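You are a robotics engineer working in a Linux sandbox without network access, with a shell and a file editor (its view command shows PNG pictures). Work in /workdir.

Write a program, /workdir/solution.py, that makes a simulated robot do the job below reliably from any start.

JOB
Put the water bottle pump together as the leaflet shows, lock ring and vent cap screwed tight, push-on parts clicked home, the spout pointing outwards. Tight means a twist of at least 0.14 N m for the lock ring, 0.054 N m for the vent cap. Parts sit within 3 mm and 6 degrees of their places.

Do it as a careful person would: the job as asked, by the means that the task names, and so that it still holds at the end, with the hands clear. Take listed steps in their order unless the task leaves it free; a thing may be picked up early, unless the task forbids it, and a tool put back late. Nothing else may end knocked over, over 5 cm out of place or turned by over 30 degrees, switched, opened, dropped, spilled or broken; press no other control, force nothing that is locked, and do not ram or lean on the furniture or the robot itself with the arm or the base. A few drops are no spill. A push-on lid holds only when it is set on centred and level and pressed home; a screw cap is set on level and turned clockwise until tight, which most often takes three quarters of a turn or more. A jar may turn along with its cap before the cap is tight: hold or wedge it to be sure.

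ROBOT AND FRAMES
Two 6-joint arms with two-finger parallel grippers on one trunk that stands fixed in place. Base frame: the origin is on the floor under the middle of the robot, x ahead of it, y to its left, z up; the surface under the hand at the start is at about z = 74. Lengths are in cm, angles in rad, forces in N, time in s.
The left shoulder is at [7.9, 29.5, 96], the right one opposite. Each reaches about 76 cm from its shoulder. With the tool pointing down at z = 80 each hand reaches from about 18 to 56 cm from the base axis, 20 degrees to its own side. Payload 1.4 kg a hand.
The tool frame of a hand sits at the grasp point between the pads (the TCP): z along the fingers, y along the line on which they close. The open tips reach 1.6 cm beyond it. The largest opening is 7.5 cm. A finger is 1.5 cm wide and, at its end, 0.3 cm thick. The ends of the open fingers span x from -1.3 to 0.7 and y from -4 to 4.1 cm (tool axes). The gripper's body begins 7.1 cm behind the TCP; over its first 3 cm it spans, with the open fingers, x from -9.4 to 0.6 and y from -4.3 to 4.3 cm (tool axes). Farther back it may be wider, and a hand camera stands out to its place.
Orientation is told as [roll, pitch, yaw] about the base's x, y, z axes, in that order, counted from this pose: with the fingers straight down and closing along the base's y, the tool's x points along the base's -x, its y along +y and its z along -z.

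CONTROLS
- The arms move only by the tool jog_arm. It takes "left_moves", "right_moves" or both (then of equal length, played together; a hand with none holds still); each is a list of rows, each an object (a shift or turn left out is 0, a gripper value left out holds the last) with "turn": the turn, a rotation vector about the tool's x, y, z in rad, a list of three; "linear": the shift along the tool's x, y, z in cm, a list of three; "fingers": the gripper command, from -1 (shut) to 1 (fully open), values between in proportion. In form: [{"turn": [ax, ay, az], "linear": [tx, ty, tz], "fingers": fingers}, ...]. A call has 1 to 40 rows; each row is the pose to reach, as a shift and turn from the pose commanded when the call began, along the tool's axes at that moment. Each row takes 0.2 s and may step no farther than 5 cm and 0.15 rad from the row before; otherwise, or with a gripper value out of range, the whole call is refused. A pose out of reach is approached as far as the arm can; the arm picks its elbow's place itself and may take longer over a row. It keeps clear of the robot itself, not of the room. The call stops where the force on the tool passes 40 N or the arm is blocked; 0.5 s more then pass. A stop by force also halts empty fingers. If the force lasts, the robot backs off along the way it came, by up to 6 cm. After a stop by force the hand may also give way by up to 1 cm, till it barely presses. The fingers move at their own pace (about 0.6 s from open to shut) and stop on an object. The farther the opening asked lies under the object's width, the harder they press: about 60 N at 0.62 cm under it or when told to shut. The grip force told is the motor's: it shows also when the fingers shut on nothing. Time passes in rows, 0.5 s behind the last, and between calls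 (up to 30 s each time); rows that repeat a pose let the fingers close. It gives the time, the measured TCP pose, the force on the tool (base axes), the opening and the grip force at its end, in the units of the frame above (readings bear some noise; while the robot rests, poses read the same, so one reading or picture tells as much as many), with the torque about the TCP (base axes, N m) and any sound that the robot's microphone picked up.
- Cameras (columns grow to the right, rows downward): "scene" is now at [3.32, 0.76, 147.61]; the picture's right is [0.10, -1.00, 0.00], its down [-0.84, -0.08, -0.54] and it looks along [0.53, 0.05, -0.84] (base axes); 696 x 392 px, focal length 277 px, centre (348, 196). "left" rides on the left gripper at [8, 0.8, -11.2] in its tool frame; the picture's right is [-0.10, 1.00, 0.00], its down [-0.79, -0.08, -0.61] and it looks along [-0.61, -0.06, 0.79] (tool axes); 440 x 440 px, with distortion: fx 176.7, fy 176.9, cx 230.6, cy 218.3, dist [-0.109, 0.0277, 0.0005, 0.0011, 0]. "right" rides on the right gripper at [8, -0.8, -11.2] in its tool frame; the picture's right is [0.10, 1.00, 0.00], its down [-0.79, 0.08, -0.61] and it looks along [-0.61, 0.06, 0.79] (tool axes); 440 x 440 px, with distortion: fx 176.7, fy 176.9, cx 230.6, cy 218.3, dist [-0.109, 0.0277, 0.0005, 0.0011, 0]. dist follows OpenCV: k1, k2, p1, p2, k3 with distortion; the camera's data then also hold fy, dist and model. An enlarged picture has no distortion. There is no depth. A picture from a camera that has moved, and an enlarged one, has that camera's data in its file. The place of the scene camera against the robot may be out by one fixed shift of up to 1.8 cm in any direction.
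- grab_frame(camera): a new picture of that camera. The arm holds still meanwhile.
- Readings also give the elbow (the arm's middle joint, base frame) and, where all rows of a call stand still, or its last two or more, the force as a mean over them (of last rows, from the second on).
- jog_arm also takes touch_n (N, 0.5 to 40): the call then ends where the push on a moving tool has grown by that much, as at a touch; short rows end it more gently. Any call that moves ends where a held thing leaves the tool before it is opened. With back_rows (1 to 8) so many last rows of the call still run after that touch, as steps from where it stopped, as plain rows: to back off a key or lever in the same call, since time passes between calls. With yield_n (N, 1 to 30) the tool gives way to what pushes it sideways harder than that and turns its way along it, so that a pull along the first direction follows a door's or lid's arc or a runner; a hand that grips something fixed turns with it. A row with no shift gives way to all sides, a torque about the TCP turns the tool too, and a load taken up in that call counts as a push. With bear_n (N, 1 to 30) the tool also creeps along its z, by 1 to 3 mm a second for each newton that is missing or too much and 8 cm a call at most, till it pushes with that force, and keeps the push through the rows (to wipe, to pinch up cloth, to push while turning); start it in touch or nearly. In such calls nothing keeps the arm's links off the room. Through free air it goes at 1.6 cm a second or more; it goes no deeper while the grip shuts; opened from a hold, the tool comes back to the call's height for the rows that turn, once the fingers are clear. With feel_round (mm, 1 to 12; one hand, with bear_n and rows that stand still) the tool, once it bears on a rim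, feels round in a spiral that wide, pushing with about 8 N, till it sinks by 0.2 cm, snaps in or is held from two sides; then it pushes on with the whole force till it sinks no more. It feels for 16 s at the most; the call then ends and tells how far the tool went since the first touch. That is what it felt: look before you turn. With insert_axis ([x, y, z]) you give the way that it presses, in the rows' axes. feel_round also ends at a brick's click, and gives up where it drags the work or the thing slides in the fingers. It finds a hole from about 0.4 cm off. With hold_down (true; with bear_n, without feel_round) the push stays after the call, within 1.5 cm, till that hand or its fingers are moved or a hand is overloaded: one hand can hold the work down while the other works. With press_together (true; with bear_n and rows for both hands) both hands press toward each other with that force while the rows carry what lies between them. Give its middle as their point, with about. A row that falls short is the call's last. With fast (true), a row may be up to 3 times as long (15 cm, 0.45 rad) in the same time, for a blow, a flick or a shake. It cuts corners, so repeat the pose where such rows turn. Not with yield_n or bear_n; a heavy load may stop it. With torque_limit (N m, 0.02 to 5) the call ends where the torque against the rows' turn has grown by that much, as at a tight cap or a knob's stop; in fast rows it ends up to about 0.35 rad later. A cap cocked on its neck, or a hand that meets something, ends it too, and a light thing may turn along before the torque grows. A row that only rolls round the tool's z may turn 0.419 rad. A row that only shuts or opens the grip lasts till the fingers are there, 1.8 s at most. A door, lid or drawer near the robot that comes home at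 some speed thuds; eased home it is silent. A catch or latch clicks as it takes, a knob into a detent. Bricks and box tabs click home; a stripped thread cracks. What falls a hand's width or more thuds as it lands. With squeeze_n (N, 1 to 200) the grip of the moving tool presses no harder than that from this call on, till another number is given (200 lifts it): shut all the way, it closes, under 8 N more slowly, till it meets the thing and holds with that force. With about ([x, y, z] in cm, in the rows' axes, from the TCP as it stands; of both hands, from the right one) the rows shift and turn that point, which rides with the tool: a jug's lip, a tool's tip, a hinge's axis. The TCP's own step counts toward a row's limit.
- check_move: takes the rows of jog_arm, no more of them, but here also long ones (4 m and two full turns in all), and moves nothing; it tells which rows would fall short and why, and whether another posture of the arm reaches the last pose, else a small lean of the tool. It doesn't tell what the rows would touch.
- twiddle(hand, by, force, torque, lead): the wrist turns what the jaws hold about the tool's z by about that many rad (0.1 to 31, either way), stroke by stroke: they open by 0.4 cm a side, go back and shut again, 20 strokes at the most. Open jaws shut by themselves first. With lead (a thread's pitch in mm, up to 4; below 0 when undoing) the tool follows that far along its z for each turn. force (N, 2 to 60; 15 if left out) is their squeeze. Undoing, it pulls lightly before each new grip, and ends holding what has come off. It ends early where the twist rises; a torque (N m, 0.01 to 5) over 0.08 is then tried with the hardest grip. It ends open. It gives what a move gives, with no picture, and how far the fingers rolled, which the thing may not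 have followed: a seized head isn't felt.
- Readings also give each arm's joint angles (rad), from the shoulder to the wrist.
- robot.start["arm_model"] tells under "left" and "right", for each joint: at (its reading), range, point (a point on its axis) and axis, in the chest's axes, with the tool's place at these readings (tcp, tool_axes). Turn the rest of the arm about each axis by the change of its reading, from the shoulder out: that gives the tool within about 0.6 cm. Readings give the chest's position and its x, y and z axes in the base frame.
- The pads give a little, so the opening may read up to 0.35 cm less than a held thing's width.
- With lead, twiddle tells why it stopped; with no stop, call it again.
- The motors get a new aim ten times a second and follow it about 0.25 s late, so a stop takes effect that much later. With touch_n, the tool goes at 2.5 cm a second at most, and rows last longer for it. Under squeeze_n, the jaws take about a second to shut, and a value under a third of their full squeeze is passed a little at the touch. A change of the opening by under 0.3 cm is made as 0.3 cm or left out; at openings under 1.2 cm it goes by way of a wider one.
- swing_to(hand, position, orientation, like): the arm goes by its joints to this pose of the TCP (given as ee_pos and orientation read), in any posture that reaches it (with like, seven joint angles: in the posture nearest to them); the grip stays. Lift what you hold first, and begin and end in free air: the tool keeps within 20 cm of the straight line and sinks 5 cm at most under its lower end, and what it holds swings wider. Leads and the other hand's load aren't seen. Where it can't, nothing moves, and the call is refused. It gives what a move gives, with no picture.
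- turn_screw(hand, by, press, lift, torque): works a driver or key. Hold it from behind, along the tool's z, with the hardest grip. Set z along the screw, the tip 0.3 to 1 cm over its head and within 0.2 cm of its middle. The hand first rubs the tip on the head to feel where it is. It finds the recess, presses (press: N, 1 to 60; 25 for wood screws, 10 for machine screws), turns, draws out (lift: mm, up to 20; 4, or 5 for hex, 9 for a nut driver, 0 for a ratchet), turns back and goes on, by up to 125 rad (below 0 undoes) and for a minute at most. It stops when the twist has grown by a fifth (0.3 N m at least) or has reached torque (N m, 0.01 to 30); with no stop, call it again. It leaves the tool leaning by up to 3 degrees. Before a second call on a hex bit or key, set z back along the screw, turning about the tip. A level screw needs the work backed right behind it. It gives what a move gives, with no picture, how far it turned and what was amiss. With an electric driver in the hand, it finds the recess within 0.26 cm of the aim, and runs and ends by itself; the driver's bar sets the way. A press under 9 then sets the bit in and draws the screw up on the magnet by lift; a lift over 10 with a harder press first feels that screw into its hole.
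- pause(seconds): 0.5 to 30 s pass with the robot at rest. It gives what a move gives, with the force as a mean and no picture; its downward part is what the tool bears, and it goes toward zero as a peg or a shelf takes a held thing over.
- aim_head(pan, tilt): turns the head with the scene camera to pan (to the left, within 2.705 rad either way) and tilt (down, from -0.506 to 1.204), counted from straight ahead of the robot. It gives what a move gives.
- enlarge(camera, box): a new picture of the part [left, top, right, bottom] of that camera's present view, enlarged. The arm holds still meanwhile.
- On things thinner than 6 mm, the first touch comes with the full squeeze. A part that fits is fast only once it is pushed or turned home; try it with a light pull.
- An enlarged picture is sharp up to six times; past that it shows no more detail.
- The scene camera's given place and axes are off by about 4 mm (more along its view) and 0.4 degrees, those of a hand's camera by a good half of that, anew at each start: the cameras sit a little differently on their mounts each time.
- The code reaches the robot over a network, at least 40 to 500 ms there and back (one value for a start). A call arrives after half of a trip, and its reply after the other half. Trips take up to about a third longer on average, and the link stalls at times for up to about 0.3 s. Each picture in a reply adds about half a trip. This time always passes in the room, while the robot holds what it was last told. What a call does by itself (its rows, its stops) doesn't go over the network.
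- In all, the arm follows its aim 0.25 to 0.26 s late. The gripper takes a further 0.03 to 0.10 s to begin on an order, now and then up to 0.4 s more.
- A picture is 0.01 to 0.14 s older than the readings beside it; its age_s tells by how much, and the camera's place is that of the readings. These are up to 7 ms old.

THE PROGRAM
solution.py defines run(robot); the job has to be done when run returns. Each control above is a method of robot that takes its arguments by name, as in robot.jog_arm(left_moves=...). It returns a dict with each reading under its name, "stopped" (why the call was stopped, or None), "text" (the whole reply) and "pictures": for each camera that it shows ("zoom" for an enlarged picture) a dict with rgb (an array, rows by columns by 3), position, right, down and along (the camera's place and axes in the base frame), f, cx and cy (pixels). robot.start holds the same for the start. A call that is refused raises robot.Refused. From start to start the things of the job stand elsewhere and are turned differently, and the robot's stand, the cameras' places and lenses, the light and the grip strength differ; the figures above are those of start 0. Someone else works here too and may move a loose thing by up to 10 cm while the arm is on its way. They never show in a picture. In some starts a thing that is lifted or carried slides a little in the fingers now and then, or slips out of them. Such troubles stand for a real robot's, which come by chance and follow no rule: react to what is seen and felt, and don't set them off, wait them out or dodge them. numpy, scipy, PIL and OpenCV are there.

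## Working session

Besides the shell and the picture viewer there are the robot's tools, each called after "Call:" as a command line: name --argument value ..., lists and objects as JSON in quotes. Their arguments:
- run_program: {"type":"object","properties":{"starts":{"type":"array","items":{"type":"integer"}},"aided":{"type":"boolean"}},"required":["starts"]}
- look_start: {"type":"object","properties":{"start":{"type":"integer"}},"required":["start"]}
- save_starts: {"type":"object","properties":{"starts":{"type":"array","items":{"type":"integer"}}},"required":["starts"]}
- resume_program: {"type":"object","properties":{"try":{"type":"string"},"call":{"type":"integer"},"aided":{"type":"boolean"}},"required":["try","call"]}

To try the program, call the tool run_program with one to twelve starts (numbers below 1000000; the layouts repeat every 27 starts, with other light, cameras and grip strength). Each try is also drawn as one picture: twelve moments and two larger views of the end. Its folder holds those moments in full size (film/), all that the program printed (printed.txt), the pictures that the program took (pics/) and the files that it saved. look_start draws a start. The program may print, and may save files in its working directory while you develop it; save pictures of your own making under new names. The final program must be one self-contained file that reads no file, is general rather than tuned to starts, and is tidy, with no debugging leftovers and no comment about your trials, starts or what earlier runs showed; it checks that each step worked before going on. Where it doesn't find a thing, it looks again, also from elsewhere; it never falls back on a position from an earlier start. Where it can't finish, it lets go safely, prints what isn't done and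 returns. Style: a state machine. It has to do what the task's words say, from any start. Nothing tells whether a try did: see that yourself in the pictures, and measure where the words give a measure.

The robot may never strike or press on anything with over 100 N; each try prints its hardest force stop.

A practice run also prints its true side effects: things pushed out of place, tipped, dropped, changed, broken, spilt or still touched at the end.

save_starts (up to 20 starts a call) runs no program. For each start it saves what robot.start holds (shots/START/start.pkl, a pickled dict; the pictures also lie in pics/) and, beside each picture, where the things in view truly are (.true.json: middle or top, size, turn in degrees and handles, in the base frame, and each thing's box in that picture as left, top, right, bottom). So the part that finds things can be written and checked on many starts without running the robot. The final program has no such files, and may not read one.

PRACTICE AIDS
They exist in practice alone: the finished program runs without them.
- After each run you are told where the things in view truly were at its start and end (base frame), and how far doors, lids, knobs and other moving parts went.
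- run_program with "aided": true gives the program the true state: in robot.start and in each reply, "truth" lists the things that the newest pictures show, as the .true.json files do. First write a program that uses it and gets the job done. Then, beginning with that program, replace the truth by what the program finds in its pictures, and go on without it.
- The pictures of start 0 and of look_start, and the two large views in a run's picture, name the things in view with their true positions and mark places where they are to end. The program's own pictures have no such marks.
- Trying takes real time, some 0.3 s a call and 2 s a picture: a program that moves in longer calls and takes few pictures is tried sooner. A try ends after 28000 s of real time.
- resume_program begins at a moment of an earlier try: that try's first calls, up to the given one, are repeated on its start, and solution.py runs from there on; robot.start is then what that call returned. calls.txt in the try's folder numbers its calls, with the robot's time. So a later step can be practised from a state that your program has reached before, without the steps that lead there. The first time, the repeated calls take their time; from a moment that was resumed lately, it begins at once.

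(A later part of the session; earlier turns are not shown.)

```bash
cd /workdir && cat -n src/i_plan.py; cat -n src/j_hands.py
```

```text
     1	
     2	
     3	# ---------------------------------------------------------------- planning
     4	
     5	class Room:
     6	    """What one arm has to keep clear of, as things stand."""
     7	
     8	    def __init__(self, sight, arm, leave_out, other):
     9	        self.arm, self.table = arm, sight.table
    10	        about = [p for p in sight.parts if p.loose and p not in leave_out and p.parent not in leave_out]
    11	        self.columns = np.vstack([self.table.strangers, *(part.columns() for part in about)])
    12	        self.other = other
    13	
    14	    def distance(self, beads):
    15	        """The least distance from these spheres to the things on the table."""
    16	        beads = beads[beads[:, 2] - beads[:, 3] < TABLE + Table.TALL + 3]
    17	        if not len(beads):
    18	            return 9.0
    19	        wall = np.maximum(self.table.from_walls(beads), beads[:, 2] - TABLE - Table.TALL) - beads[:, 3]
    20	        aside = cdist(beads[:, :2], self.columns[:, :2]) - self.columns[:, 2]
    21	        over = beads[:, 2:3] - self.columns[:, 3]
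    22	        d = np.hypot(np.maximum(aside, 0), np.maximum(over, 0)) + np.minimum(np.maximum(aside, over), 0)
    23	        return min(wall.min() + 0.5, (d - beads[:, 3:]).min(initial=9.0))
    24	
    25	    def clearance(self, q, width=None, carried=None, low=False):
    26	        """The arm's least distance from anything. With low, the fingers may come down to the table."""
    27	        beads = self.arm.beads(q, width)
    28	        if carried is not None:
    29	            beads = np.vstack([np.c_[apply(self.arm.pose_at(q), carried), np.full(len(carried), 0.1)], beads])
    30	        height = (beads[:, 2] - beads[:, 3] - TABLE)[-BULKY_BEADS if low else 0:].min()
    31	        near = self.other[self.other[:, 3] > 1] if abs(self.other[0, 1] - beads[0, 1]) > 25 else self.other
    32	        own, others = (b[:, 3] + (0.7 + self.arm.link.berth) * (b[:, 3] > 1.7) for b in (beads, near))
    33	        partner = (cdist(beads[:, :3], near[:, :3]) - own[:, None] - others).min()
    34	        folded = np.c_[beads[:, 0], abs(beads[:, 1]), beads[:, 2]]
    35	        trunk, plate = ((np.linalg.norm(np.maximum(folded - corner, 0), axis=1) - beads[:, 3]).min()
    36	                        for corner in ((11, 16, np.inf), PLATE_CORNER))
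    37	        return min(self.distance(beads), height, partner, trunk, plate)
    38	
    39	    def along(self, path, to_beat, **how):
    40	        """The least clearance on the way through these joint angles, as far as it stays over to_beat."""
    41	        least = np.inf
    42	        for a, b in zip(path, path[1:]):
    43	            count = 1 + int((abs(b - a) * (50, 50, 40, 25, 18, 12)).max() / 2)
    44	            for i in range(count):
    45	                least = min(least, self.clearance(a + (b - a) * (i + 1) / count, **how))
    46	                if least <= to_beat:
    47	                    return least
    48	        return least
    49	
    50	    def route(self, goal, width, carried):
    51	        """Joint angles that lead to the goal well clear of everything."""
    52	        arm, how = self.arm, dict(width=width, carried=carried)
    53	        enough = min(2.5, self.clearance(arm.q, **how) - 0.2, self.clearance(goal, **how) - 0.2)
    54	
    55	        def raised(q, by):
    56	            return np.clip(q + by * np.array([0, -1, 0.1, 0.6, 0, 0]), arm.chain.low + 0.06, arm.chain.high - 0.06)
    57	
    58	        def drawn_in(q, by):
    59	            return q + by * (np.r_[q[0], arm.home[1:]] - q)
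    60	
    61	        vias = [[]] + [[raised(arm.q, by), raised(goal, by)] for by in (0.1, 0.2, 0.35)]
    62	        vias += [[raised(arm.q, a), drawn_in(raised(arm.q, a), b), drawn_in(raised(goal, a), b), raised(goal, a)]
    63	                 for a in (0.03, 0.15, 0.3) for b in (0.5, 1.0)]
    64	        vias += [[drawn_in(raised(arm.q + share * (goal - arm.q), a), b) for share in shares]
    65	                 for shares in ((0.3, 0.7), (0.15, 0.85), (0.3,), (0.5,), (0.7,), (0.15, 0.5), (0.5, 0.85))
    66	                 for a, b in ((0, 0.5), (0.2, 0), (0.15, 0.5), (0, 0.9), (0.4, 0.3))]
    67	        best = (-np.inf, None)
    68	        for via in vias:
    69	            best = max(best, (self.along([arm.q, *via, goal], best[0], **how), [*via, goal]), key=lambda b: b[0])
    70	            if best[0] >= enough:
    71	                break
    72	        if best[0] < min(0.5, enough - 0.5):
    73	            raise Setback(f"no clear way for the {arm.side} arm")
    74	        return best[1]
    75	
    76	
    77	class Grasp:
    78	    """A way to take a part that rests at some pose: the arm, the tool's pose in the part's frame, and the widths."""
    79	
    80	    def __init__(self, arm, rest, T, width, top, slant=0.0, play=1.8):
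    81	        self.arm, self.rest, self.tool, self.width, self.slant = arm, rest, inv(rest) @ T, width, slant
    82	        self.opening = min(width + play, OPENING)
    83	        self.rise = max(top + 2.2 - apply(T, TIP * EZ)[2], 3.5)
    84	
    85	    @property
    86	    def bend(self):
    87	        return self.arm.chain.bend(self.arm.joints_for(self.rest @ self.tool))
    88	
    89	    def above(self, T):
    90	        """Where the hand waits before it goes down to T."""
    91	        return drawn_up(T, self.rise)
    92	
    93	
    94	def drawn_up(T, height):
    95	    """A tool pose moved up, and back along the fingers if they lean."""
    96	    return pose(T[:3, 3] + height * (EZ - 0.6 * T[:3, 2] * (1, 1, 0)), T[:3, :3])
    97	
    98	
    99	def tip_at(place, R):
   100	    """The tool pose with these axes whose fingertips' lowest point is at place."""
   101	    return pose(place - R @ (0.1 - 0.6 * np.clip(R[2, 0] / 0.55, -1, 1), 0, TIP), R)
   102	
   103	
   104	def from_above(kind, yaw=np.pi, slant=0.0):
   105	    """The tool's pose in the frame of an upright part that it holds."""
   106	    return tip_at((kind.hold - TIP) * EZ, tool_axes(yaw, slant or kind.lean))
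   107	
   108	
   109	def grasps(arm, part, T):
   110	    """The ways in which the arm might take the part when it rests at pose T."""
   111	    kind, top = part.kind, apply(T, part.skin())[:, 2].max()
   112	    ahead = azimuth(T[:3, 3] - arm.chain.points[0])
   113	    if abs(T[2, 2]) > 0.9:
   114	        taken, raised = (RING, RING.seat[2, 3]) if part.bears(RING) else (kind, 0.0)
   115	        foot = pose(np.r_[T[:2, 3], apply(T, kind.skin)[:, 2].min() + raised])
   116	        for lean in (0, 0.2, 0.4, 0.6, 0.78, 0.9, 0.97, -0.4):
   117	            turns = np.arange(-1.8, 1.9, 0.3) if lean < 0.3 else np.arange(-0.9, 1, 0.3)
   118	            for yaw in [azimuth(-T[:3, 0])] if kind is SPOUT else ahead + turns:
   119	                if not part.bears(PIPE) or kind.allows(yaw - azimuth(T[:3, 0])):
   120	                    yield Grasp(arm, T, foot @ from_above(taken, yaw, lean), taken.width, top, abs(lean), taken.play)
   121	        return
   122	    axis = unit(T[:3, 0 if kind is SPOUT else 2] * (1, 1, 0))
   123	    for sense in (1, -1):
   124	        spot, width = {SPOUT: (TUBE + (3.55 - 0.35 * sense) * EX, 1.0), PIPE: ((0, 0, 0.75), 1.91)}.get(
   125	            kind, ((0, 0, min(kind.height / 2, 2.3)), kind.width))
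   126	        centre = apply(T, spot)
   127	        for lean in (0, 0.2, -0.2, 0.45, -0.45, 0.75):
   128	            for roll in (0, 0.25, -0.25, 0.5, -0.5):
   129	                R = rot(axis * roll) @ tool_axes(azimuth(sense * axis), lean)
   130	                depth = min(0.7, (centre[2] - TABLE - 0.17 - abs(R[2, 1]) * (width / 2 + 1.1)) / np.cos(roll))
   131	                if depth > 0.05:
   132	                    place = centre - depth * rot(axis * roll) @ EZ
   133	                    yield Grasp(arm, T, tip_at(place, R), width, top, np.hypot(lean, 2 * roll))
   134	
   135	
   136	def standing(room, grasp, T, spare=0.0):
   137	    """How well the arm can go down to tool pose T and up again: the clearance, or None if it can't."""
   138	    down, up = room.arm.joints_for(T, 0.1 + spare), room.arm.joints_for(grasp.above(T), 0.08 + spare)
   139	    if down is None or up is None:
   140	        return None
   141	    clear = min(room.clearance(q, grasp.opening, low=True) for q in (down, (down + up) / 2, up))
   142	    if clear < 0.5 + 3 * min(spare, 0):
   143	        return None
   144	    return min(clear, 2.5, 8 * room.arm.chain.room(down), 6 * room.arm.chain.bend(down) - 1.1)
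   145	
   146	
   147	def sweep(room, centre, lean, middle, leeway, width):
   148	    """The tool yaws, from the largest down, over which the hand can turn round an upright part at centre."""
   149	    def free(yaw):
   150	        q = room.arm.joints_for(tip_at(centre, tool_axes(yaw, lean)), 0.15)
   151	        return q is not None and room.clearance(q, width) > 1.0
   152	
   153	    yaws = middle + np.linspace(leeway, -leeway, 1 + int(np.ceil(leeway / 0.05)))
   154	    labels, count = ndimage.label([free(yaw) for yaw in yaws])
   155	    return max((yaws[labels == i + 1] for i in range(count)), key=len, default=[])
     1	
     2	
     3	# ---------------------------------------------------------------- taking and putting
     4	
     5	class Lost(Setback):
     6	    """A part isn't where it was believed to be."""
     7	
     8	    def __init__(self, part):
     9	        super().__init__(f"the {part.kind.name} is not where it was")
    10	        self.part = part
    11	
    12	
    13	class Hands:
    14	    """The two arms' everyday skills."""
    15	
    16	    def __init__(self, robot):
    17	        self.link, self.belief = Link(robot), Belief()
    18	        self.arms = [Arm(self.link, side, self.belief) for side in ("left", "right")]
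    19	        clearest_first = (SEAL, DISH, BALL, CAGE, RING, CAP, TOP, SPOUT, BELLOWS, BODY, PIPE)
    20	        self.parts = {kind: Part(kind, self.belief) for kind in clearest_first}
    21	        self.body, self.dish = self.parts[BODY], self.parts[DISH]
    22	        self.ball_in_dish()
    23	        self.sight = Sight(self.link, self.belief, list(self.parts.values()))
    24	        self.chance, self.whim = np.random.default_rng(0), 0.0      # after setbacks, other grasps get their turn
    25	
    26	    def ball_in_dish(self):
    27	        self.parts[BALL].attach(pose(DISH_FLOOR * EZ), self.dish, variance([0.03] * 3, [0.01] * 3))
    28	        self.dish.fitted = [self.parts[BALL]]
    29	
    30	    def partner(self, arm):
    31	        return self.arms[arm is self.arms[0]]
    32	
    33	    def room(self, arm, leave_out=(), alone=False):
    34	        partner = self.partner(arm)
    35	        return Room(self.sight, arm, leave_out, partner.beads(partner.home if alone else None))
    36	
    37	    def travel(self, arm, goal, width=None):
    38	        """Goes to these joint angles by a clear way."""
    39	        if goal is None:
    40	            raise Setback(f"out of the {arm.side} arm's reach")
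    41	        arm.find_aim()
    42	        carried = None if arm.load is None else apply(arm.load.local, arm.load.skin())
    43	        arm.follow(self.room(arm).route(goal, max(arm.width, width or 0), carried), width)
    44	        self.check_load(arm)
    45	
    46	    def park(self, arm):
    47	        if abs(arm.q - arm.home).max() > 0.1:
    48	            self.travel(arm, arm.home)
    49	
    50	    def check_load(self, arm):
    51	        part = arm.load
    52	        if part is not None and arm.width < 0.6 * arm.held_width:
    53	            arm.load = None
    54	            part.forget()
    55	            raise Lost(part)
    56	
    57	    def viewpoint(self, arm, point, turn, lean, distance):
    58	        """Joints from which the hand's camera sees the point just ahead of the fingers; None if there are none."""
    59	        R = tool_axes(azimuth(point - arm.chain.points[0]) + turn, lean)
    60	        lens = arm.mount[:3, 3]
    61	        q = arm.joints_for(pose(point - R @ (lens + distance * unit(np.array([3.5, 0, 1.5]) - lens)), R), 0.1)
    62	        return q if q is not None and self.room(arm).clearance(q) > 3.5 else None
    63	
    64	    def calibrate(self, arm):
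    65	        """Learns the arm's errors by looking at the parts from a few sides."""
    66	        self.park(self.partner(arm))
    67	        loose = [p for p in self.parts.values() if p.loose]
    68	        lens_known, seen = False, 0
    69	        for spot, turn, lean in (((40, 12), 0, 0.15), ((44, 0), 1.2, 0.1), ((40, 28), -1.2, 0.1), ((58, 8), 0, 0.6),
    70	                                 ((34, 0), -0.7, 0.0), ((48, 20), 0.5, 0.4)):
    71	            spot = np.array([spot[0], arm.sign * spot[1], TABLE])
    72	            for part in sorted(loose, key=lambda p: norm(p.middle - spot) - 2 * p.kind.across):
    73	                q = self.viewpoint(arm, part.middle, turn, lean, 25.0)
    74	                if q is not None:
    75	                    self.travel(arm, q, OPENING)
    76	                    if not lens_known:
    77	                        arm.wood = self.sight.table.wood(self.sight.zoom(arm))
    78	                        lens_known = self.sight.calibrate_lens(arm)
    79	                    view = self.sight.zoom(arm, part.middle, 10.0)
    80	                    for near in sorted(loose, key=lambda p: norm(p.middle - part.middle))[:4]:
    81	                        if view.inside(view.project(near.middle), 25):
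    82	                            seen += self.sight.measure(view, near, least=0.6)
    83	                    break
    84	            if seen >= 9:
    85	                break
    86	        return lens_known and seen >= 3
    87	
    88	    def choose_grasp(self, part, cost):
    89	        """The grasp with the most room and the least cost, and what cost made of it; cost gives None for a useless one."""
    90	        options = []
    91	        for arm in self.arms:
    92	            room = self.room(arm, [part, part.parent or part], alone=True)
    93	            for grasp in grasps(arm, part, part.pose):
    94	                clear = standing(room, grasp, part.pose @ grasp.tool)
    95	                if clear is not None:
    96	                    q = arm.joints_for(part.pose @ grasp.tool)
    97	                    awkward = 2 * grasp.slant + 15 * max(grasp.slant - 0.8, 0) + 0.25 * abs(q[5])
    98	                    options.append((awkward - clear + self.whim * self.chance.random(), grasp))
    99	        best = (np.inf, None, None)
   100	        for own, grasp in sorted(options, key=lambda option: option[0]):
   101	            if own < best[0]:
   102	                more = cost(grasp)
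   103	                if more is not None and own + more[0] < best[0]:
   104	                    best = (own + more[0], grasp, more[1])
   105	        return best[1:]
   106	
   107	    def reach(self, part, grasp):
   108	        """Looks, goes down round the part, looks again and lands the open fingers."""
   109	        arm, sign = grasp.arm, self.dish if part.parent is self.dish else part
   110	        planned = part.pose
   111	        self.travel(arm, arm.joints_for(grasp.above(planned @ grasp.tool), 0.03), grasp.opening)
   112	        if not self.sight.look(arm, sign, reach=1.5, least=0.38 if isinstance(part.parent, Arm) else 0.5):
   113	            raise Lost(sign)
   114	        if norm(gap(part.pose, planned) * (1, 1, 1, 5, 5, 5)) > 2.5:
   115	            raise Setback(f"the {part.kind.name} has moved")
   116	        T = part.pose @ grasp.tool
   117	        arm.slide_to(lifted(T, 1.4))
   118	        arm.hover(T, apply(T, TIP * EZ), within=0.25, tilt=0.03)
   119	        if not self.sight.look(arm, sign, least=0.4):
   120	            raise Lost(sign)
   121	        T = part.pose @ grasp.tool
   122	        arm.hover(T, apply(T, TIP * EZ), within=0.12, tilt=0.02)
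   123	        arm.descend(T, apply(T, TIP * EZ))
   124	
   125	    def take(self, part, grasp):
   126	        """Shuts the fingers on the part."""
   127	        arm = grasp.arm
   128	        self.reach(part, grasp)
   129	        arm.shut(part.kind.squeeze)
   130	        local = inv(arm.pose) @ part.pose
   131	        if not grasp.width - 0.6 < arm.width < grasp.width + 0.35:
   132	            if isinstance(part.parent, Part):
   133	                part.forget()
   134	            raise Lost(part)
   135	        if part.kind is CAGE and grasp.slant < 0.25 and (local @ grasp.tool)[2, 3] < -0.6:
   136	            raise Setback("the fingers would reach into the pump's neck")
   137	        standing_up = abs(part.pose[2, 2]) > 0.8
   138	        if standing_up and part.kind.round:
   139	            local[1, 3] = local[1, 2] * (local[2, 3] - 0.5) / local[2, 2]
   140	        part.attach(local, arm, variance(0.1, 0.12, 0.12, 0.02, 0.03, 0.03))
   141	        arm.load, arm.grasp, arm.held_width = part, grasp, arm.width
   142	        if not standing_up or part.kind is SPOUT:
   143	            part.loosen(self.sight.freedom(part))
   144	
   145	    def lift(self, arm, height):
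   146	        arm.slide_to(drawn_up(arm.pose, height))
   147	        self.check_load(arm)
   148	
   149	    def withdraw(self, arm):
   150	        """Eases off, opens a hand that carries nothing, and takes it up over the things round it."""
   151	        if arm.strain.any():
   152	            arm.relax()
   153	        if arm.load is None and arm.grip_force > 2:
   154	            arm.open(arm.width + 1.2)
   155	        T, columns = arm.pose, self.room(arm).columns
   156	        lowest = apply(T, [TIP * EZ, *(apply(arm.load.local, arm.load.skin()) if arm.load else [])])[:, 2].min()
   157	        near = np.linalg.norm(columns[:, :2] - T[:2, 3], axis=1) < columns[:, 2] + 5
   158	        height = max(columns[near, 3].max(initial=0) + 1.5, TABLE + 4) - lowest
   159	        while height > 0.5 and arm.line(drawn_up(T, height)) is None:
   160	            height -= 1
   161	        if height > 0.5:
   162	            self.lift(arm, height)
   163	
   164	    def pick(self, part, grasp):
   165	        self.park(self.partner(grasp.arm))
   166	        self.take(part, grasp)
   167	        self.withdraw(grasp.arm)
   168	
   169	    def release(self, arm, by):
   170	        arm.open(arm.width + by)
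   171	        arm.load = None
   172	
   173	    def put_down(self, arm, place):
   174	        """Sets what the hand holds on the table with this pose."""
   175	        part, grasp = arm.load, arm.grasp
   176	        self.travel(arm, arm.joints_for(grasp.above(place @ grasp.tool), 0.03))
   177	        self.sight.look(arm, part)
   178	        T = lifted(place, -0.05) @ inv(part.local)
   179	        if arm.joints_for(T) is None or arm.line(lifted(T, 1.4)) is None:       # the table will swing it back
   180	            T = place @ grasp.tool
   181	        with contextlib.suppress(Blocked):      # it has come to stand on something
   182	            arm.slide_to(lifted(T, 1.4))
   183	            arm.hover(T, place[:3, 3], within=0.3, tilt=0.025, turn=0.05)
   184	            arm.descend(T, place[:3, 3])
   185	        self.check_load(arm)
   186	        self.release(arm, part.kind.play)
   187	        part.rest(set_down(part.kind, part.pose))
   188	        if part.kind is BALL and self.dish.known and norm((part.middle - self.dish.middle)[:2]) < 2:
   189	            self.ball_in_dish()
   190	        self.lift(arm, grasp.rise)
   191	
   192	    def view(self, arms, point, distance):
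   193	        """Takes one of these arms to where its camera sees the point, and returns it; None if none gets there."""
   194	        for lean in (0.1, 0.4, 0.7):
   195	            for arm in sorted(arms, key=lambda arm: norm(arm.chain.points[0] - point)):
   196	                for turn in self.whim * self.chance.uniform(-0.4, 0.4) + np.array([0, 0.6, -0.6]):
   197	                    q = self.viewpoint(arm, point, turn, lean, distance)
   198	                    if q is not None:
   199	                        self.travel(arm, q, OPENING)
   200	                        return arm
   201	        return None
   202	
   203	    def seek(self, part):
   204	        """Searches for a part with the hands' cameras: on the pump, in the dish and all over the table."""
   205	        homes = [(self.dish, pose(DISH_FLOOR * EZ))] * (part.kind is BALL) + [(self.body, part.kind.seat)]
   206	        for parent, at in homes if part.kind in STEPS else []:
   207	            arm = self.view(self.arms, parent.middle, 25.0) if parent.known else None
   208	            if arm is not None:
   209	                self.sight.look(arm, parent)
   210	                part.attach(at, parent, variance(0.5, 0.5, 0.3 + part.kind.entry / 2, 0.12, 0.12, 0.2))
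   211	                seen = self.sight.look(arm, part, least=0.42 if part.kind is SEAL else 0.55)
   212	                self.park(arm)
   213	                if seen:
   214	                    if parent is self.dish:
   215	                        self.ball_in_dish()
   216	                    return True
   217	                part.forget()
   218	        for arm in self.arms:
   219	            for x, y in ((38, 8), (38, 32), (60, 32), (60, 8)):
   220	                if not part.known and self.view([arm], np.array([x, arm.sign * y, TABLE]), 34.0):
   221	                    self.sight.search(part, self.sight.zoom(arm), [])
   222	            self.park(arm)
   223	        return part.known
```

```bash
cd /workdir && cat -n src/k_bench.py
```

```text
     1	
     2	
     3	# ---------------------------------------------------------------- arranging things
     4	# The pump is light. For screwing, and for work on one of its arms, the other hand holds it by an arm.
     5	
     6	RING_LEAN = -0.4        # the hand that turns the lock ring leans away from the holding one
     7	DRAG = 9.0              # how far a part is drawn in at a time
     8	
     9	
    10	class Bench(Hands):
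    11	    """Decides where things are put, and gets a part into the hand that fits it."""
    12	
    13	    def free_spots(self, part):
    14	        """Places on the table, each with its distance from the nearest other thing, edge or wall."""
    15	        table = self.sight.table
    16	        spots = np.array([(x, y, TABLE) for x in np.arange(22, 62, 2.0) for y in np.arange(-40, 41, 2.0)])
    17	        columns = self.room(self.arms[0], [part]).columns
    18	        clear = (cdist(spots[:, :2], columns[:, :2]) - columns[:, 2]).min(1, initial=20.0)
    19	        return spots, np.min([clear, table.inside(spots) - 1, table.from_walls(spots) - 3, 44 - abs(spots[:, 1])], axis=0)
    20	
    21	    def staging(self, part, taker):
    22	        """Free places (cost, spot) from which that arm can take the part, the cheaper the more easily."""
    23	        spots, clear = self.free_spots(part)
    24	        clear -= part.kind.radius
    25	        reach = np.linalg.norm((spots - taker.chain.points[0])[:, :2], axis=1)
    26	        pump = 20.0 if part is self.body or not self.body.known else np.linalg.norm(spots - self.body.middle, axis=1)
    27	        cost = np.maximum(abs(reach - 37) - 5, 0) / 4 + np.maximum(5 - clear, 0) + np.maximum(19 - pump, 0) / 3
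    28	        usable = np.flatnonzero((clear > 1.5) & (reach > 25) & (reach < 62) & (pump > 9))
    29	        return [(cost[i], spots[i]) for i in usable]
    30	
    31	    def midway(self, part):
    32	        """Other free places (cost, spot, no turn), the best being those that both arms get at."""
    33	        spots, clear = self.free_spots(part)
    34	        clear -= part.kind.radius
    35	        reach = np.max([np.linalg.norm((spots - arm.chain.points[0])[:, :2], axis=1) for arm in self.arms], axis=0)
    36	        cost = np.maximum(reach - 48, 0) / 4 + np.maximum(6 - clear, 0)
    37	        usable = np.flatnonzero((clear > 1.5) & (np.linalg.norm((spots - part.middle)[:, :2], axis=1) > 6))
    38	        return [(cost[i], spots[i], None) for i in usable]
    39	
    40	    def placing(self, grasp, part, places, useful=None, T=None):
    41	        """The cost and pose of the best place (cost, spot, turn or None) at which the grasp can set the part down.
    42	
    43	        The turn counts from T, by default the way in which the part rested."""
    44	        arm, T = grasp.arm, set_down(part.kind, grasp.rest) if T is None else T
    45	        room, best, tried = self.room(arm, [part, self.dish if part.kind is BALL else part], True), (np.inf, None), 0
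    46	        for cost, spot, given in sorted(places, key=lambda place: place[0]):
    47	            if cost >= best[0] or tried > (12 if best[1] is not None else 150):
    48	                break
    49	            if norm(spot - arm.chain.points[0]) > 72:
    50	                continue
    51	            ahead = azimuth(spot - arm.chain.points[0]) - tool_yaw(T @ grasp.tool)
    52	            for turn in [ahead + t for t in (0, 0.6, -0.6, 1.2, -1.2)] if given is None else [given]:
    53	                R = rot(turn * EZ)
    54	                place = pose(spot + R @ (T[:3, 3] - (*apply(T, part.kind.middle)[:2], TABLE)), R @ T[:3, :3])
    55	                if arm.joints_for(grasp.above(place @ grasp.tool), 0.08) is not None:
    56	                    tried += 1
    57	                    clear = standing(room, grasp, place @ grasp.tool)
    58	                    if clear is not None and cost + 2.5 - clear < best[0] and (useful is None or useful(place)):
    59	                        best = (cost + 2.5 - clear, place)
    60	        return None if best[1] is None else best
    61	
    62	    def towards(self, part, places, useful=None):
    63	        """The cost of a grasp for carrying the part to one of these places."""
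    64	        rest = set_down(part.kind, part.pose)
    65	        return per_grasp(lambda grasp: self.placing(grasp, part, places, useful, rest))
    66	
    67	    def move(self, part, cost):
    68	        """Carries a part to where the cost of its grasps says. Tells if there was a way."""
    69	        grasp, place = self.choose_grasp(part, cost)
    70	        if grasp is not None:
    71	            self.pick(part, grasp)
    72	            self.put_down(grasp.arm, place)
    73	        return grasp is not None
    74	
    75	    def put_away(self, arm):
    76	        """Sets down what the hand holds, where it came from if that is still free."""
    77	        part, grasp = arm.load, arm.grasp
    78	        origin = apply(grasp.rest, part.kind.middle)
    79	        origin[2] = TABLE + (min(grasp.rest[2, 3] - TABLE, DISH_FLOOR) if part.kind is BALL else 0)
    80	        found = self.placing(grasp, part, [(-3, origin, 0.0)] + [(*place, None) for place in self.staging(part, arm)])
    81	        if found is None:
    82	            raise Setback(f"nowhere to put the {part.kind.name}")
    83	        self.put_down(arm, found[1])
    84	
    85	    def drag(self, part):
    86	        """Hooks the shut fingertips into or behind a low part that no hand can take, and draws it towards the robot.
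    87	
    88	        The hand is rolled on its side, since it reaches farther so."""
    89	        skin, ways = apply(part.pose, part.skin()), []
    90	        top = skin[:, 2].max()
    91	        for arm, lean, roll in itertools.product(self.arms, np.arange(0.6, 1.2, 0.04), (1.4, -1.4, 1.6, -1.6)):
    92	            ahead, room = azimuth(part.middle - arm.chain.points[0]), self.room(arm, [part], alone=True)
    93	            past = -0.1 if part.kind in (SEAL, RING) else ((skin - part.middle) @ heading(ahead)).max() + 0.8
    94	            spot = np.r_[part.middle[:2], top - 0.1] + past * heading(ahead)
    95	            grasp = Grasp(arm, part.pose, tip_at(spot, tool_axes(ahead, lean) @ rot(roll * EZ)), 0.0, top, play=0.0)
    96	            clear = standing(room, grasp, part.pose @ grasp.tool)
    97	            for way in (-DRAG * heading(ahead + turn) for turn in (0, 0.4, -0.4) if clear is not None):
    98	                q = arm.joints_for(pose(way) @ part.pose @ grasp.tool)
    99	                track = np.array([(*(part.middle + share * way), part.kind.across / 2) for share in (0.3, 0.6, 1)])
   100	                if q is not None and self.sight.table.inside(part.middle + way) > 5:
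   101	                    free = min(room.clearance(q, 0.0, low=True), room.distance(track), 0.7)
   102	                    ways.append((clear + 2 * free + self.whim * self.chance.random(), grasp, way))
   103	        if not ways or top > TABLE + 3:
   104	            raise Setback(f"no way to bring the {part.kind.name}")
   105	        _, grasp, way = max(ways, key=lambda w: w[0])
   106	        arm = grasp.arm
   107	        self.park(self.partner(arm))
   108	        self.reach(part, grasp)
   109	        part.forget()
   110	        arm.draw(way, 3.0)
   111	        self.lift(arm, grasp.rise)
   112	
   113	    # ------------------------------------------------------------ where the pump has to stand
   114	
   115	    def room_then(self, arm, kind):
   116	        """The arm's room by the time that this kind of part is fitted."""
   117	        return self.room(arm, [self.parts[k] for k in (BODY, *STEPS[:STEPS.index(kind) + 1])], alone=True)
   118	
   119	    def holding(self, helper, kind, at):
   120	        """The grasp by which the helper holds the pump, standing at that pose, for work on this kind of part."""
   121	        T = tip_at(np.array([4.6 * kind.brace, 0, 0.15]), tool_axes(np.pi * (kind.brace > 0), 0.76))
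   122	        return Grasp(helper, at, at @ T, 1.76 if kind.brace > 0 else CAP.width, TABLE + 6.5)
   123	
   124	    def work_room(self, worker, kind, at, screwing=False):
   125	        """The worker's room with the pump at that pose; None if it has to be held and can't be."""
   126	        room = self.room_then(worker, kind)
   127	        if kind.brace and (screwing or kind is not RING):
   128	            grasp = self.holding(self.partner(worker), kind, at)
   129	            q = grasp.arm.joints_for(at @ grasp.tool)
   130	            if q is None:
   131	                return None
   132	            room.other = grasp.arm.beads(q, grasp.opening)
   133	        return room
   134	
   135	    def approaches(self, room, kind, tool, at, spare=0.0):
   136	        """The cost and the part's seated pose for each way in which the arm, holding it so, can fit it."""
   137	        for turn in np.arange(24) * np.pi / 12 if kind.round else [0]:
   138	            place = kind.seat @ pose(R=rot(turn * EZ))
   139	            if kind.allows(tool_yaw(place @ tool)):
   140	                down, up = (room.arm.joints_for(lifted(at @ place, h) @ tool, 0.1 + spare) for h in (0, kind.entry + 4.5))
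   141	                bend = 0 if down is None or up is None else room.arm.chain.bend(down)
   142	                if bend > 0.6 + 2 * spare:
   143	                    clear = min(2.5, *(room.clearance(q, kind.width + 1.5) for q in (down, up)))
   144	                    if clear > 0.5 + 5 * spare:
   145	                        awkward = 0.5 * abs(down[5]) + 3 * abs(down[4] - np.pi / 2) + 6 * max(0.9 - bend, 0)
   146	                        yield 2.5 - clear + awkward, place
   147	
   148	    def turning(self, worker, kind, at):
   149	        """The worker's grasp in the middle of a stroke on the ring or cap, its lean and the strokes' yaws."""
   150	        room, lean = self.work_room(worker, kind, at, screwing=True), RING_LEAN if kind is RING else kind.lean
   151	        centre, yaw = apply(at @ kind.seat, (kind.hold - TIP) * EZ), azimuth(-at[:3, 0])
   152	        yaws = [] if room is None else sweep(room, centre, lean, yaw, 0.55, min(kind.width + 1.8, OPENING))
   153	        T = tip_at(centre + kind.thread * EZ, tool_axes(np.mean(yaws) if len(yaws) else yaw, lean))
   154	        return Grasp(worker, at, T, kind.width, TABLE + PUMP_TOP), lean, yaws
   155	
   156	    def can_work(self, worker, kind, at, spare=0.0):
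   157	        """Whether that arm can do this step with the pump standing at that pose."""
   158	        if kind.brace:
   159	            grasp, around = self.holding(self.partner(worker), kind, at), self.room_then(self.partner(worker), kind)
   160	            around.columns[:, 2] += 8 * spare
   161	            if standing(around, grasp, at @ grasp.tool, spare) is None:
   162	                return False
   163	        if kind.thread:
   164	            grasp, _, yaws = self.turning(worker, kind, at)
   165	            if len(yaws) < 6 + 25 * spare or worker.joints_for(grasp.above(at @ grasp.tool), 0.05 + spare) is None:
   166	                return False
   167	        return any(self.approaches(self.work_room(worker, kind, at), kind, from_above(kind), at, spare))
   168	
   169	    def stations(self, kinds, spare):
   170	        """Places (cost, spot, turn) for the pump at which one arm can do all these steps."""
   171	        spots, clear = self.free_spots(self.body)
   172	        options, found, now = [], [], azimuth(self.body.pose[:3, 0])
   173	        brace = sum(kind.brace for kind in kinds)
   174	        for worker in self.arms:
   175	            own, other = ((spots - arm.chain.points[0])[:, :2] for arm in (worker, self.partner(worker)))
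   176	            near, far = np.linalg.norm(own, axis=1), np.linalg.norm(other, axis=1)
   177	            cost = np.maximum(11 - clear, 0) / 2 + np.maximum(abs(near - 38) - 4, 0) / 3
   178	            cost += np.maximum(abs(far - 50) - 6, 0) / 3 if brace else np.maximum(far - 44, 0) / 10
   179	            for i in np.flatnonzero((clear > 4.5) & (near > 25) & (near < 50) & (far < 68 if brace else True)):
   180	                yaw = azimuth(other[i]) + np.pi * (brace > 0)
   181	                options += [(cost[i] + abs(t), worker, spots[i], yaw + t)
   182	                            for t in (np.arange(-1.2, 1.3, 0.3) if brace else [now - yaw])]
   183	        columns = self.room(self.arms[0], [self.body]).columns
   184	        for cost, worker, spot, yaw in sorted(options, key=lambda option: option[0])[:2500]:
   185	            at = pose(spot, rot(yaw * EZ))
   186	            ends = apply(at, [OUTLET * EX, VENT * EX]) if brace else [spot]
   187	            if (cdist(np.array(ends)[:, :2], columns[:, :2]) - columns[:, 2]).min(initial=9) > (2.5 if brace else 7.5):
   188	                if all(self.can_work(worker, kind, at, spare) for kind in kinds[::-1]):
   189	                    found.append((cost, apply(at, BODY.middle * (1, 1, 0)), yaw - now if brace else None))
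   190	            if len(found) >= 30:
   191	                break
   192	        return found
   193	
   194	    def station(self, kind):
   195	        """The arms that can do this step. If there is none, it moves the pump instead, for the steps to come too."""
   196	        ahead = STEPS[STEPS.index(kind):STEPS.index(CAP) + 1] or STEPS[STEPS.index(kind):]
   197	        needed = 2 if kind is BELLOWS else 1        # the pump isn't carried while the bellows is loose
   198	        workers = [arm for arm in self.arms
   199	                   if all(self.can_work(arm, ahead[i], self.body.pose, 0.03 * i) for i in range(needed))]
   200	        if workers:
   201	            return workers
   202	        halfway = []
   203	        for count, spare in [(n, 0.1) for n in range(len(ahead), needed - 1, -1)] + [(needed, 0.04)]:
   204	            places = self.stations(ahead[:count], spare)
   205	            if places and self.move(self.body, self.towards(self.body, places)):
   206	                return []
   207	            halfway += [(cost, spot, wrap(turn) * share) for cost, spot, turn in places[:8] if turn is not None
   208	                        for share in (0.5, 0.5 - np.pi / max(abs(wrap(turn)), 1))]
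   209	        if not any(self.move(self.body, self.towards(self.body, places)) for places in (halfway, self.midway(self.body))):
   210	            raise Setback("no place for the pump")
   211	        return []
   212	
   213	    # ------------------------------------------------------------ bringing a part
   214	
   215	    def meeting(self, giver, part, tool, spare=0.0):
   216	        """The cost, the part's nearly upright pose in the air and the taker's grasp for handing the part over."""
   217	        kind, taker, best = part.kind, self.partner(giver), (np.inf, None, None)
   218	        if tool[0 if kind is SPOUT else 2, 0] > -0.6 - 4 * spare:       # the giver's hand has to be right side up
   219	            return None
   220	        if kind is PIPE and tool[2, 2] < -0.25 + spare:                 # or it hides the pipe from the taker
   221	            return None
   222	        hand = from_above(kind) if kind is SPOUT else from_above(kind, azimuth(tool[:3, 2]))
   223	        grasp = Grasp(taker, pose(TABLE * EZ), pose(TABLE * EZ) @ hand, kind.width, TABLE + kind.height)
   224	        rooms = [self.room(arm, [part], alone=True) for arm in (giver, taker)]
   225	        for tilt, z, lead in itertools.product((0.22, 0.35, 0.5), (84, 88, 91, 81), (0, 0.35, -0.35, 0.7, -0.7)):
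   226	            for x, y in itertools.product((36, 42, 31, 47, 26), (6, 13, 0, 19, -6, -12)):
   227	                spot = np.array([x, taker.sign * y, z])
   228	                yaw = azimuth(spot - giver.chain.points[0]) + lead
   229	                T = pose(spot, rot(tilt * heading(yaw + np.pi / 2)) @ rot((yaw - azimuth(tool[:3, 2])) * EZ))
   230	                q, back = (giver.joints_for(T @ tool @ pose(-d * EZ), 0.12 + spare) for d in (0, 5))
   231	                down, up = (taker.joints_for(S, 0.12 + spare) for S in (T @ hand, grasp.above(T @ hand)))
   232	                if all(j is not None for j in (q, back, down, up)) and taker.chain.bend(up) > 0.55:
   233	                    clear = min(rooms[0].clearance(j, 4.0, apply(inv(tool), kind.skin)) for j in (q, back))
   234	                    rooms[1].other = giver.beads(q, 1.0 if kind is SPOUT else 1.9)
   235	                    if clear > 1.8 + 10 * spare and (standing(rooms[1], grasp, T @ hand, 0.03 + spare) or 0) > 14 * spare:
   236	                        cost = 3 * tilt + abs(z - 84) / 8 + abs(lead) / 2 + abs(down[5]) / 2
   237	                        best = min(best, (cost, T, grasp), key=lambda b: b[0])
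   238	            if best[1] is not None:
   239	                return best[0], best[1:]
   240	        return None
   241	
   242	    def hand_over(self, giver):
   243	        """Turns what the hand holds upright, and lets the other hand take it from above."""
   244	        part = giver.load
   245	        self.sight.look(giver, part)
   246	        plan = self.meeting(giver, part, inv(part.local))
   247	        if plan is None:
   248	            raise Setback(f"the {part.kind.name} can't be handed over as it is held")
   249	        T, grasp = plan[1]
   250	        self.travel(giver, giver.joints_for(T @ inv(part.local)))
   251	        if not self.sight.look(giver, part) | self.sight.look(self.sight.head, part):
   252	            raise Setback(f"the {part.kind.name} can't be seen in the hand")
   253	        self.take(part, grasp)
   254	        self.release(giver, 1.6)
   255	        giver.slide_to(giver.pose @ pose(-5 * EZ))
   256	        self.check_load(grasp.arm)
   257	        self.park(giver)
   258	
   259	    def tipping(self, grasp, part):
   260	        """The cost and pose for setting a part down, with the hand leant the other way, so that it tips upwards."""
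   261	        T = grasp.rest @ grasp.tool
   262	        for lean in (-0.78, -0.65, -0.5) if grasp.slant > 0.7 and abs(T[2, 1]) < 0.1 else ():
   263	            hand = pose(R=tool_axes(tool_yaw(T), lean))
   264	            tipped = hand @ inv(grasp.tool)
   265	            if tipped[2, 2] > grasp.rest[2, 2] + 0.6:
   266	                lowest = min(apply(tipped, part.kind.skin)[:, 2].min(), -tip_at(0 * EZ, hand[:3, :3])[2, 3] - 0.1)
   267	                places = [(*place, None) for place in self.staging(part, grasp.arm)]
   268	                found = self.placing(grasp, part, places, T=lifted(tipped, TABLE - lowest))
   269	                if found is not None:
   270	                    return found
   271	        return None
   272	
   273	    def bring(self, part, workers):
   274	        """Gets the part into the hand of one of these arms, which it returns, or else goes a step towards that."""
   275	        kind, at = part.kind, self.body.pose
   276	        rooms = {arm: self.work_room(arm, kind, at) for arm in (self.arms if kind is BALL else workers)}
   277	
   278	        @per_grasp
   279	        def fitting(grasp):
   280	            if grasp.arm in rooms and grasp.slant < (1.0 if kind is BALL else 0.25):
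   281	                return min(self.approaches(rooms[grasp.arm], kind, grasp.tool, at), key=lambda a: a[0], default=None)
   282	            return None
   283	
   284	        @per_grasp
   285	        def passing(grasp):
   286	            return self.meeting(grasp.arm, part, grasp.tool, spare=0.05) if grasp.arm in takers else None
   287	
   288	        if part.upright:
   289	            cost, takers = fitting, workers
   290	        elif kind in (PIPE, SPOUT):
   291	            cost, takers = passing, [self.partner(arm) for arm in workers]
   292	        else:
   293	            cost, takers = per_grasp(lambda grasp: self.tipping(grasp, part)), self.arms
   294	        grasp, plan = self.choose_grasp(part, cost)
   295	        direct = self.towards(part, *self.targets(part, takers, cost))
   296	        if grasp is None:
   297	            by_stages = self.towards(part, *self.targets(part, self.arms, direct))
   298	            if not any(self.move(part, way) for way in (direct, by_stages, self.towards(part, self.midway(part)))):
   299	                self.drag(part)
   300	            return None
   301	        bend = max(grasp.bend + 0.15, 0.5)      # a stretched arm is hard to set finely
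   302	        if grasp.bend < (0.55 if self.whim else 0.33) and self.move(part, lambda g: direct(g) if g.bend > bend else None):
   303	            return None
   304	        self.pick(part, grasp)
   305	        if cost is fitting:
   306	            return grasp.arm
   307	        if cost is passing:
   308	            self.hand_over(grasp.arm)
   309	            return self.partner(grasp.arm)
   310	        self.put_down(grasp.arm, plan)
   311	        return None
   312	
   313	    def targets(self, part, takers, cost):
   314	        """Places for a part, and a test of whether one of these arms finds a useful grasp there."""
   315	        kind, rest, places, tested = part.kind, part.pose, [], {}
   316	        rooms = [self.room(arm, [part], alone=True) for arm in takers]
   317	        standing_up = abs(rest[2, 2]) > 0.9
   318	        plain = kind.round and standing_up
   319	
   320	        def useful(T):
   321	            key = (*T[:2, 3].round(), *(() if plain else T[:2, :3].round(1).flat))
   322	            if key not in tested:
   323	                tested[key] = any((standing(room, grasp, T @ grasp.tool, 0.05) or 0) > 1.2 and cost(grasp) is not None
   324	                                  for room in rooms for grasp in grasps(room.arm, part, T))
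   325	            return tested[key]
   326	
   327	        axis = azimuth(rest[:3, 0 if kind is SPOUT else 2]) + np.pi * (kind is SPOUT and standing_up or kind not in (PIPE, SPOUT))
   328	        for arm in takers:
   329	            for effort, spot in self.staging(part, arm):
   330	                ahead = azimuth(spot - arm.chain.points[0])
   331	                places += [(effort, spot, None)] if plain else [
   332	                    (effort + abs(t) / 2, spot, ahead + t - axis) for t in (0, 0.7, -0.7, 1.3, -1.3)]
   333	        return places, useful
   334	
   335	
   336	def per_grasp(cost):
   337	    """Remembers a cost that depends only on the arm and on how it holds the part."""
   338	    known = {}
   339	
   340	    def remembered(grasp):
   341	        key = (grasp.arm, *grasp.tool[:3].round(1).flat)
   342	        if key not in known:
   343	            known[key] = cost(grasp)
   344	        return known[key]
   345	    return remembered
```

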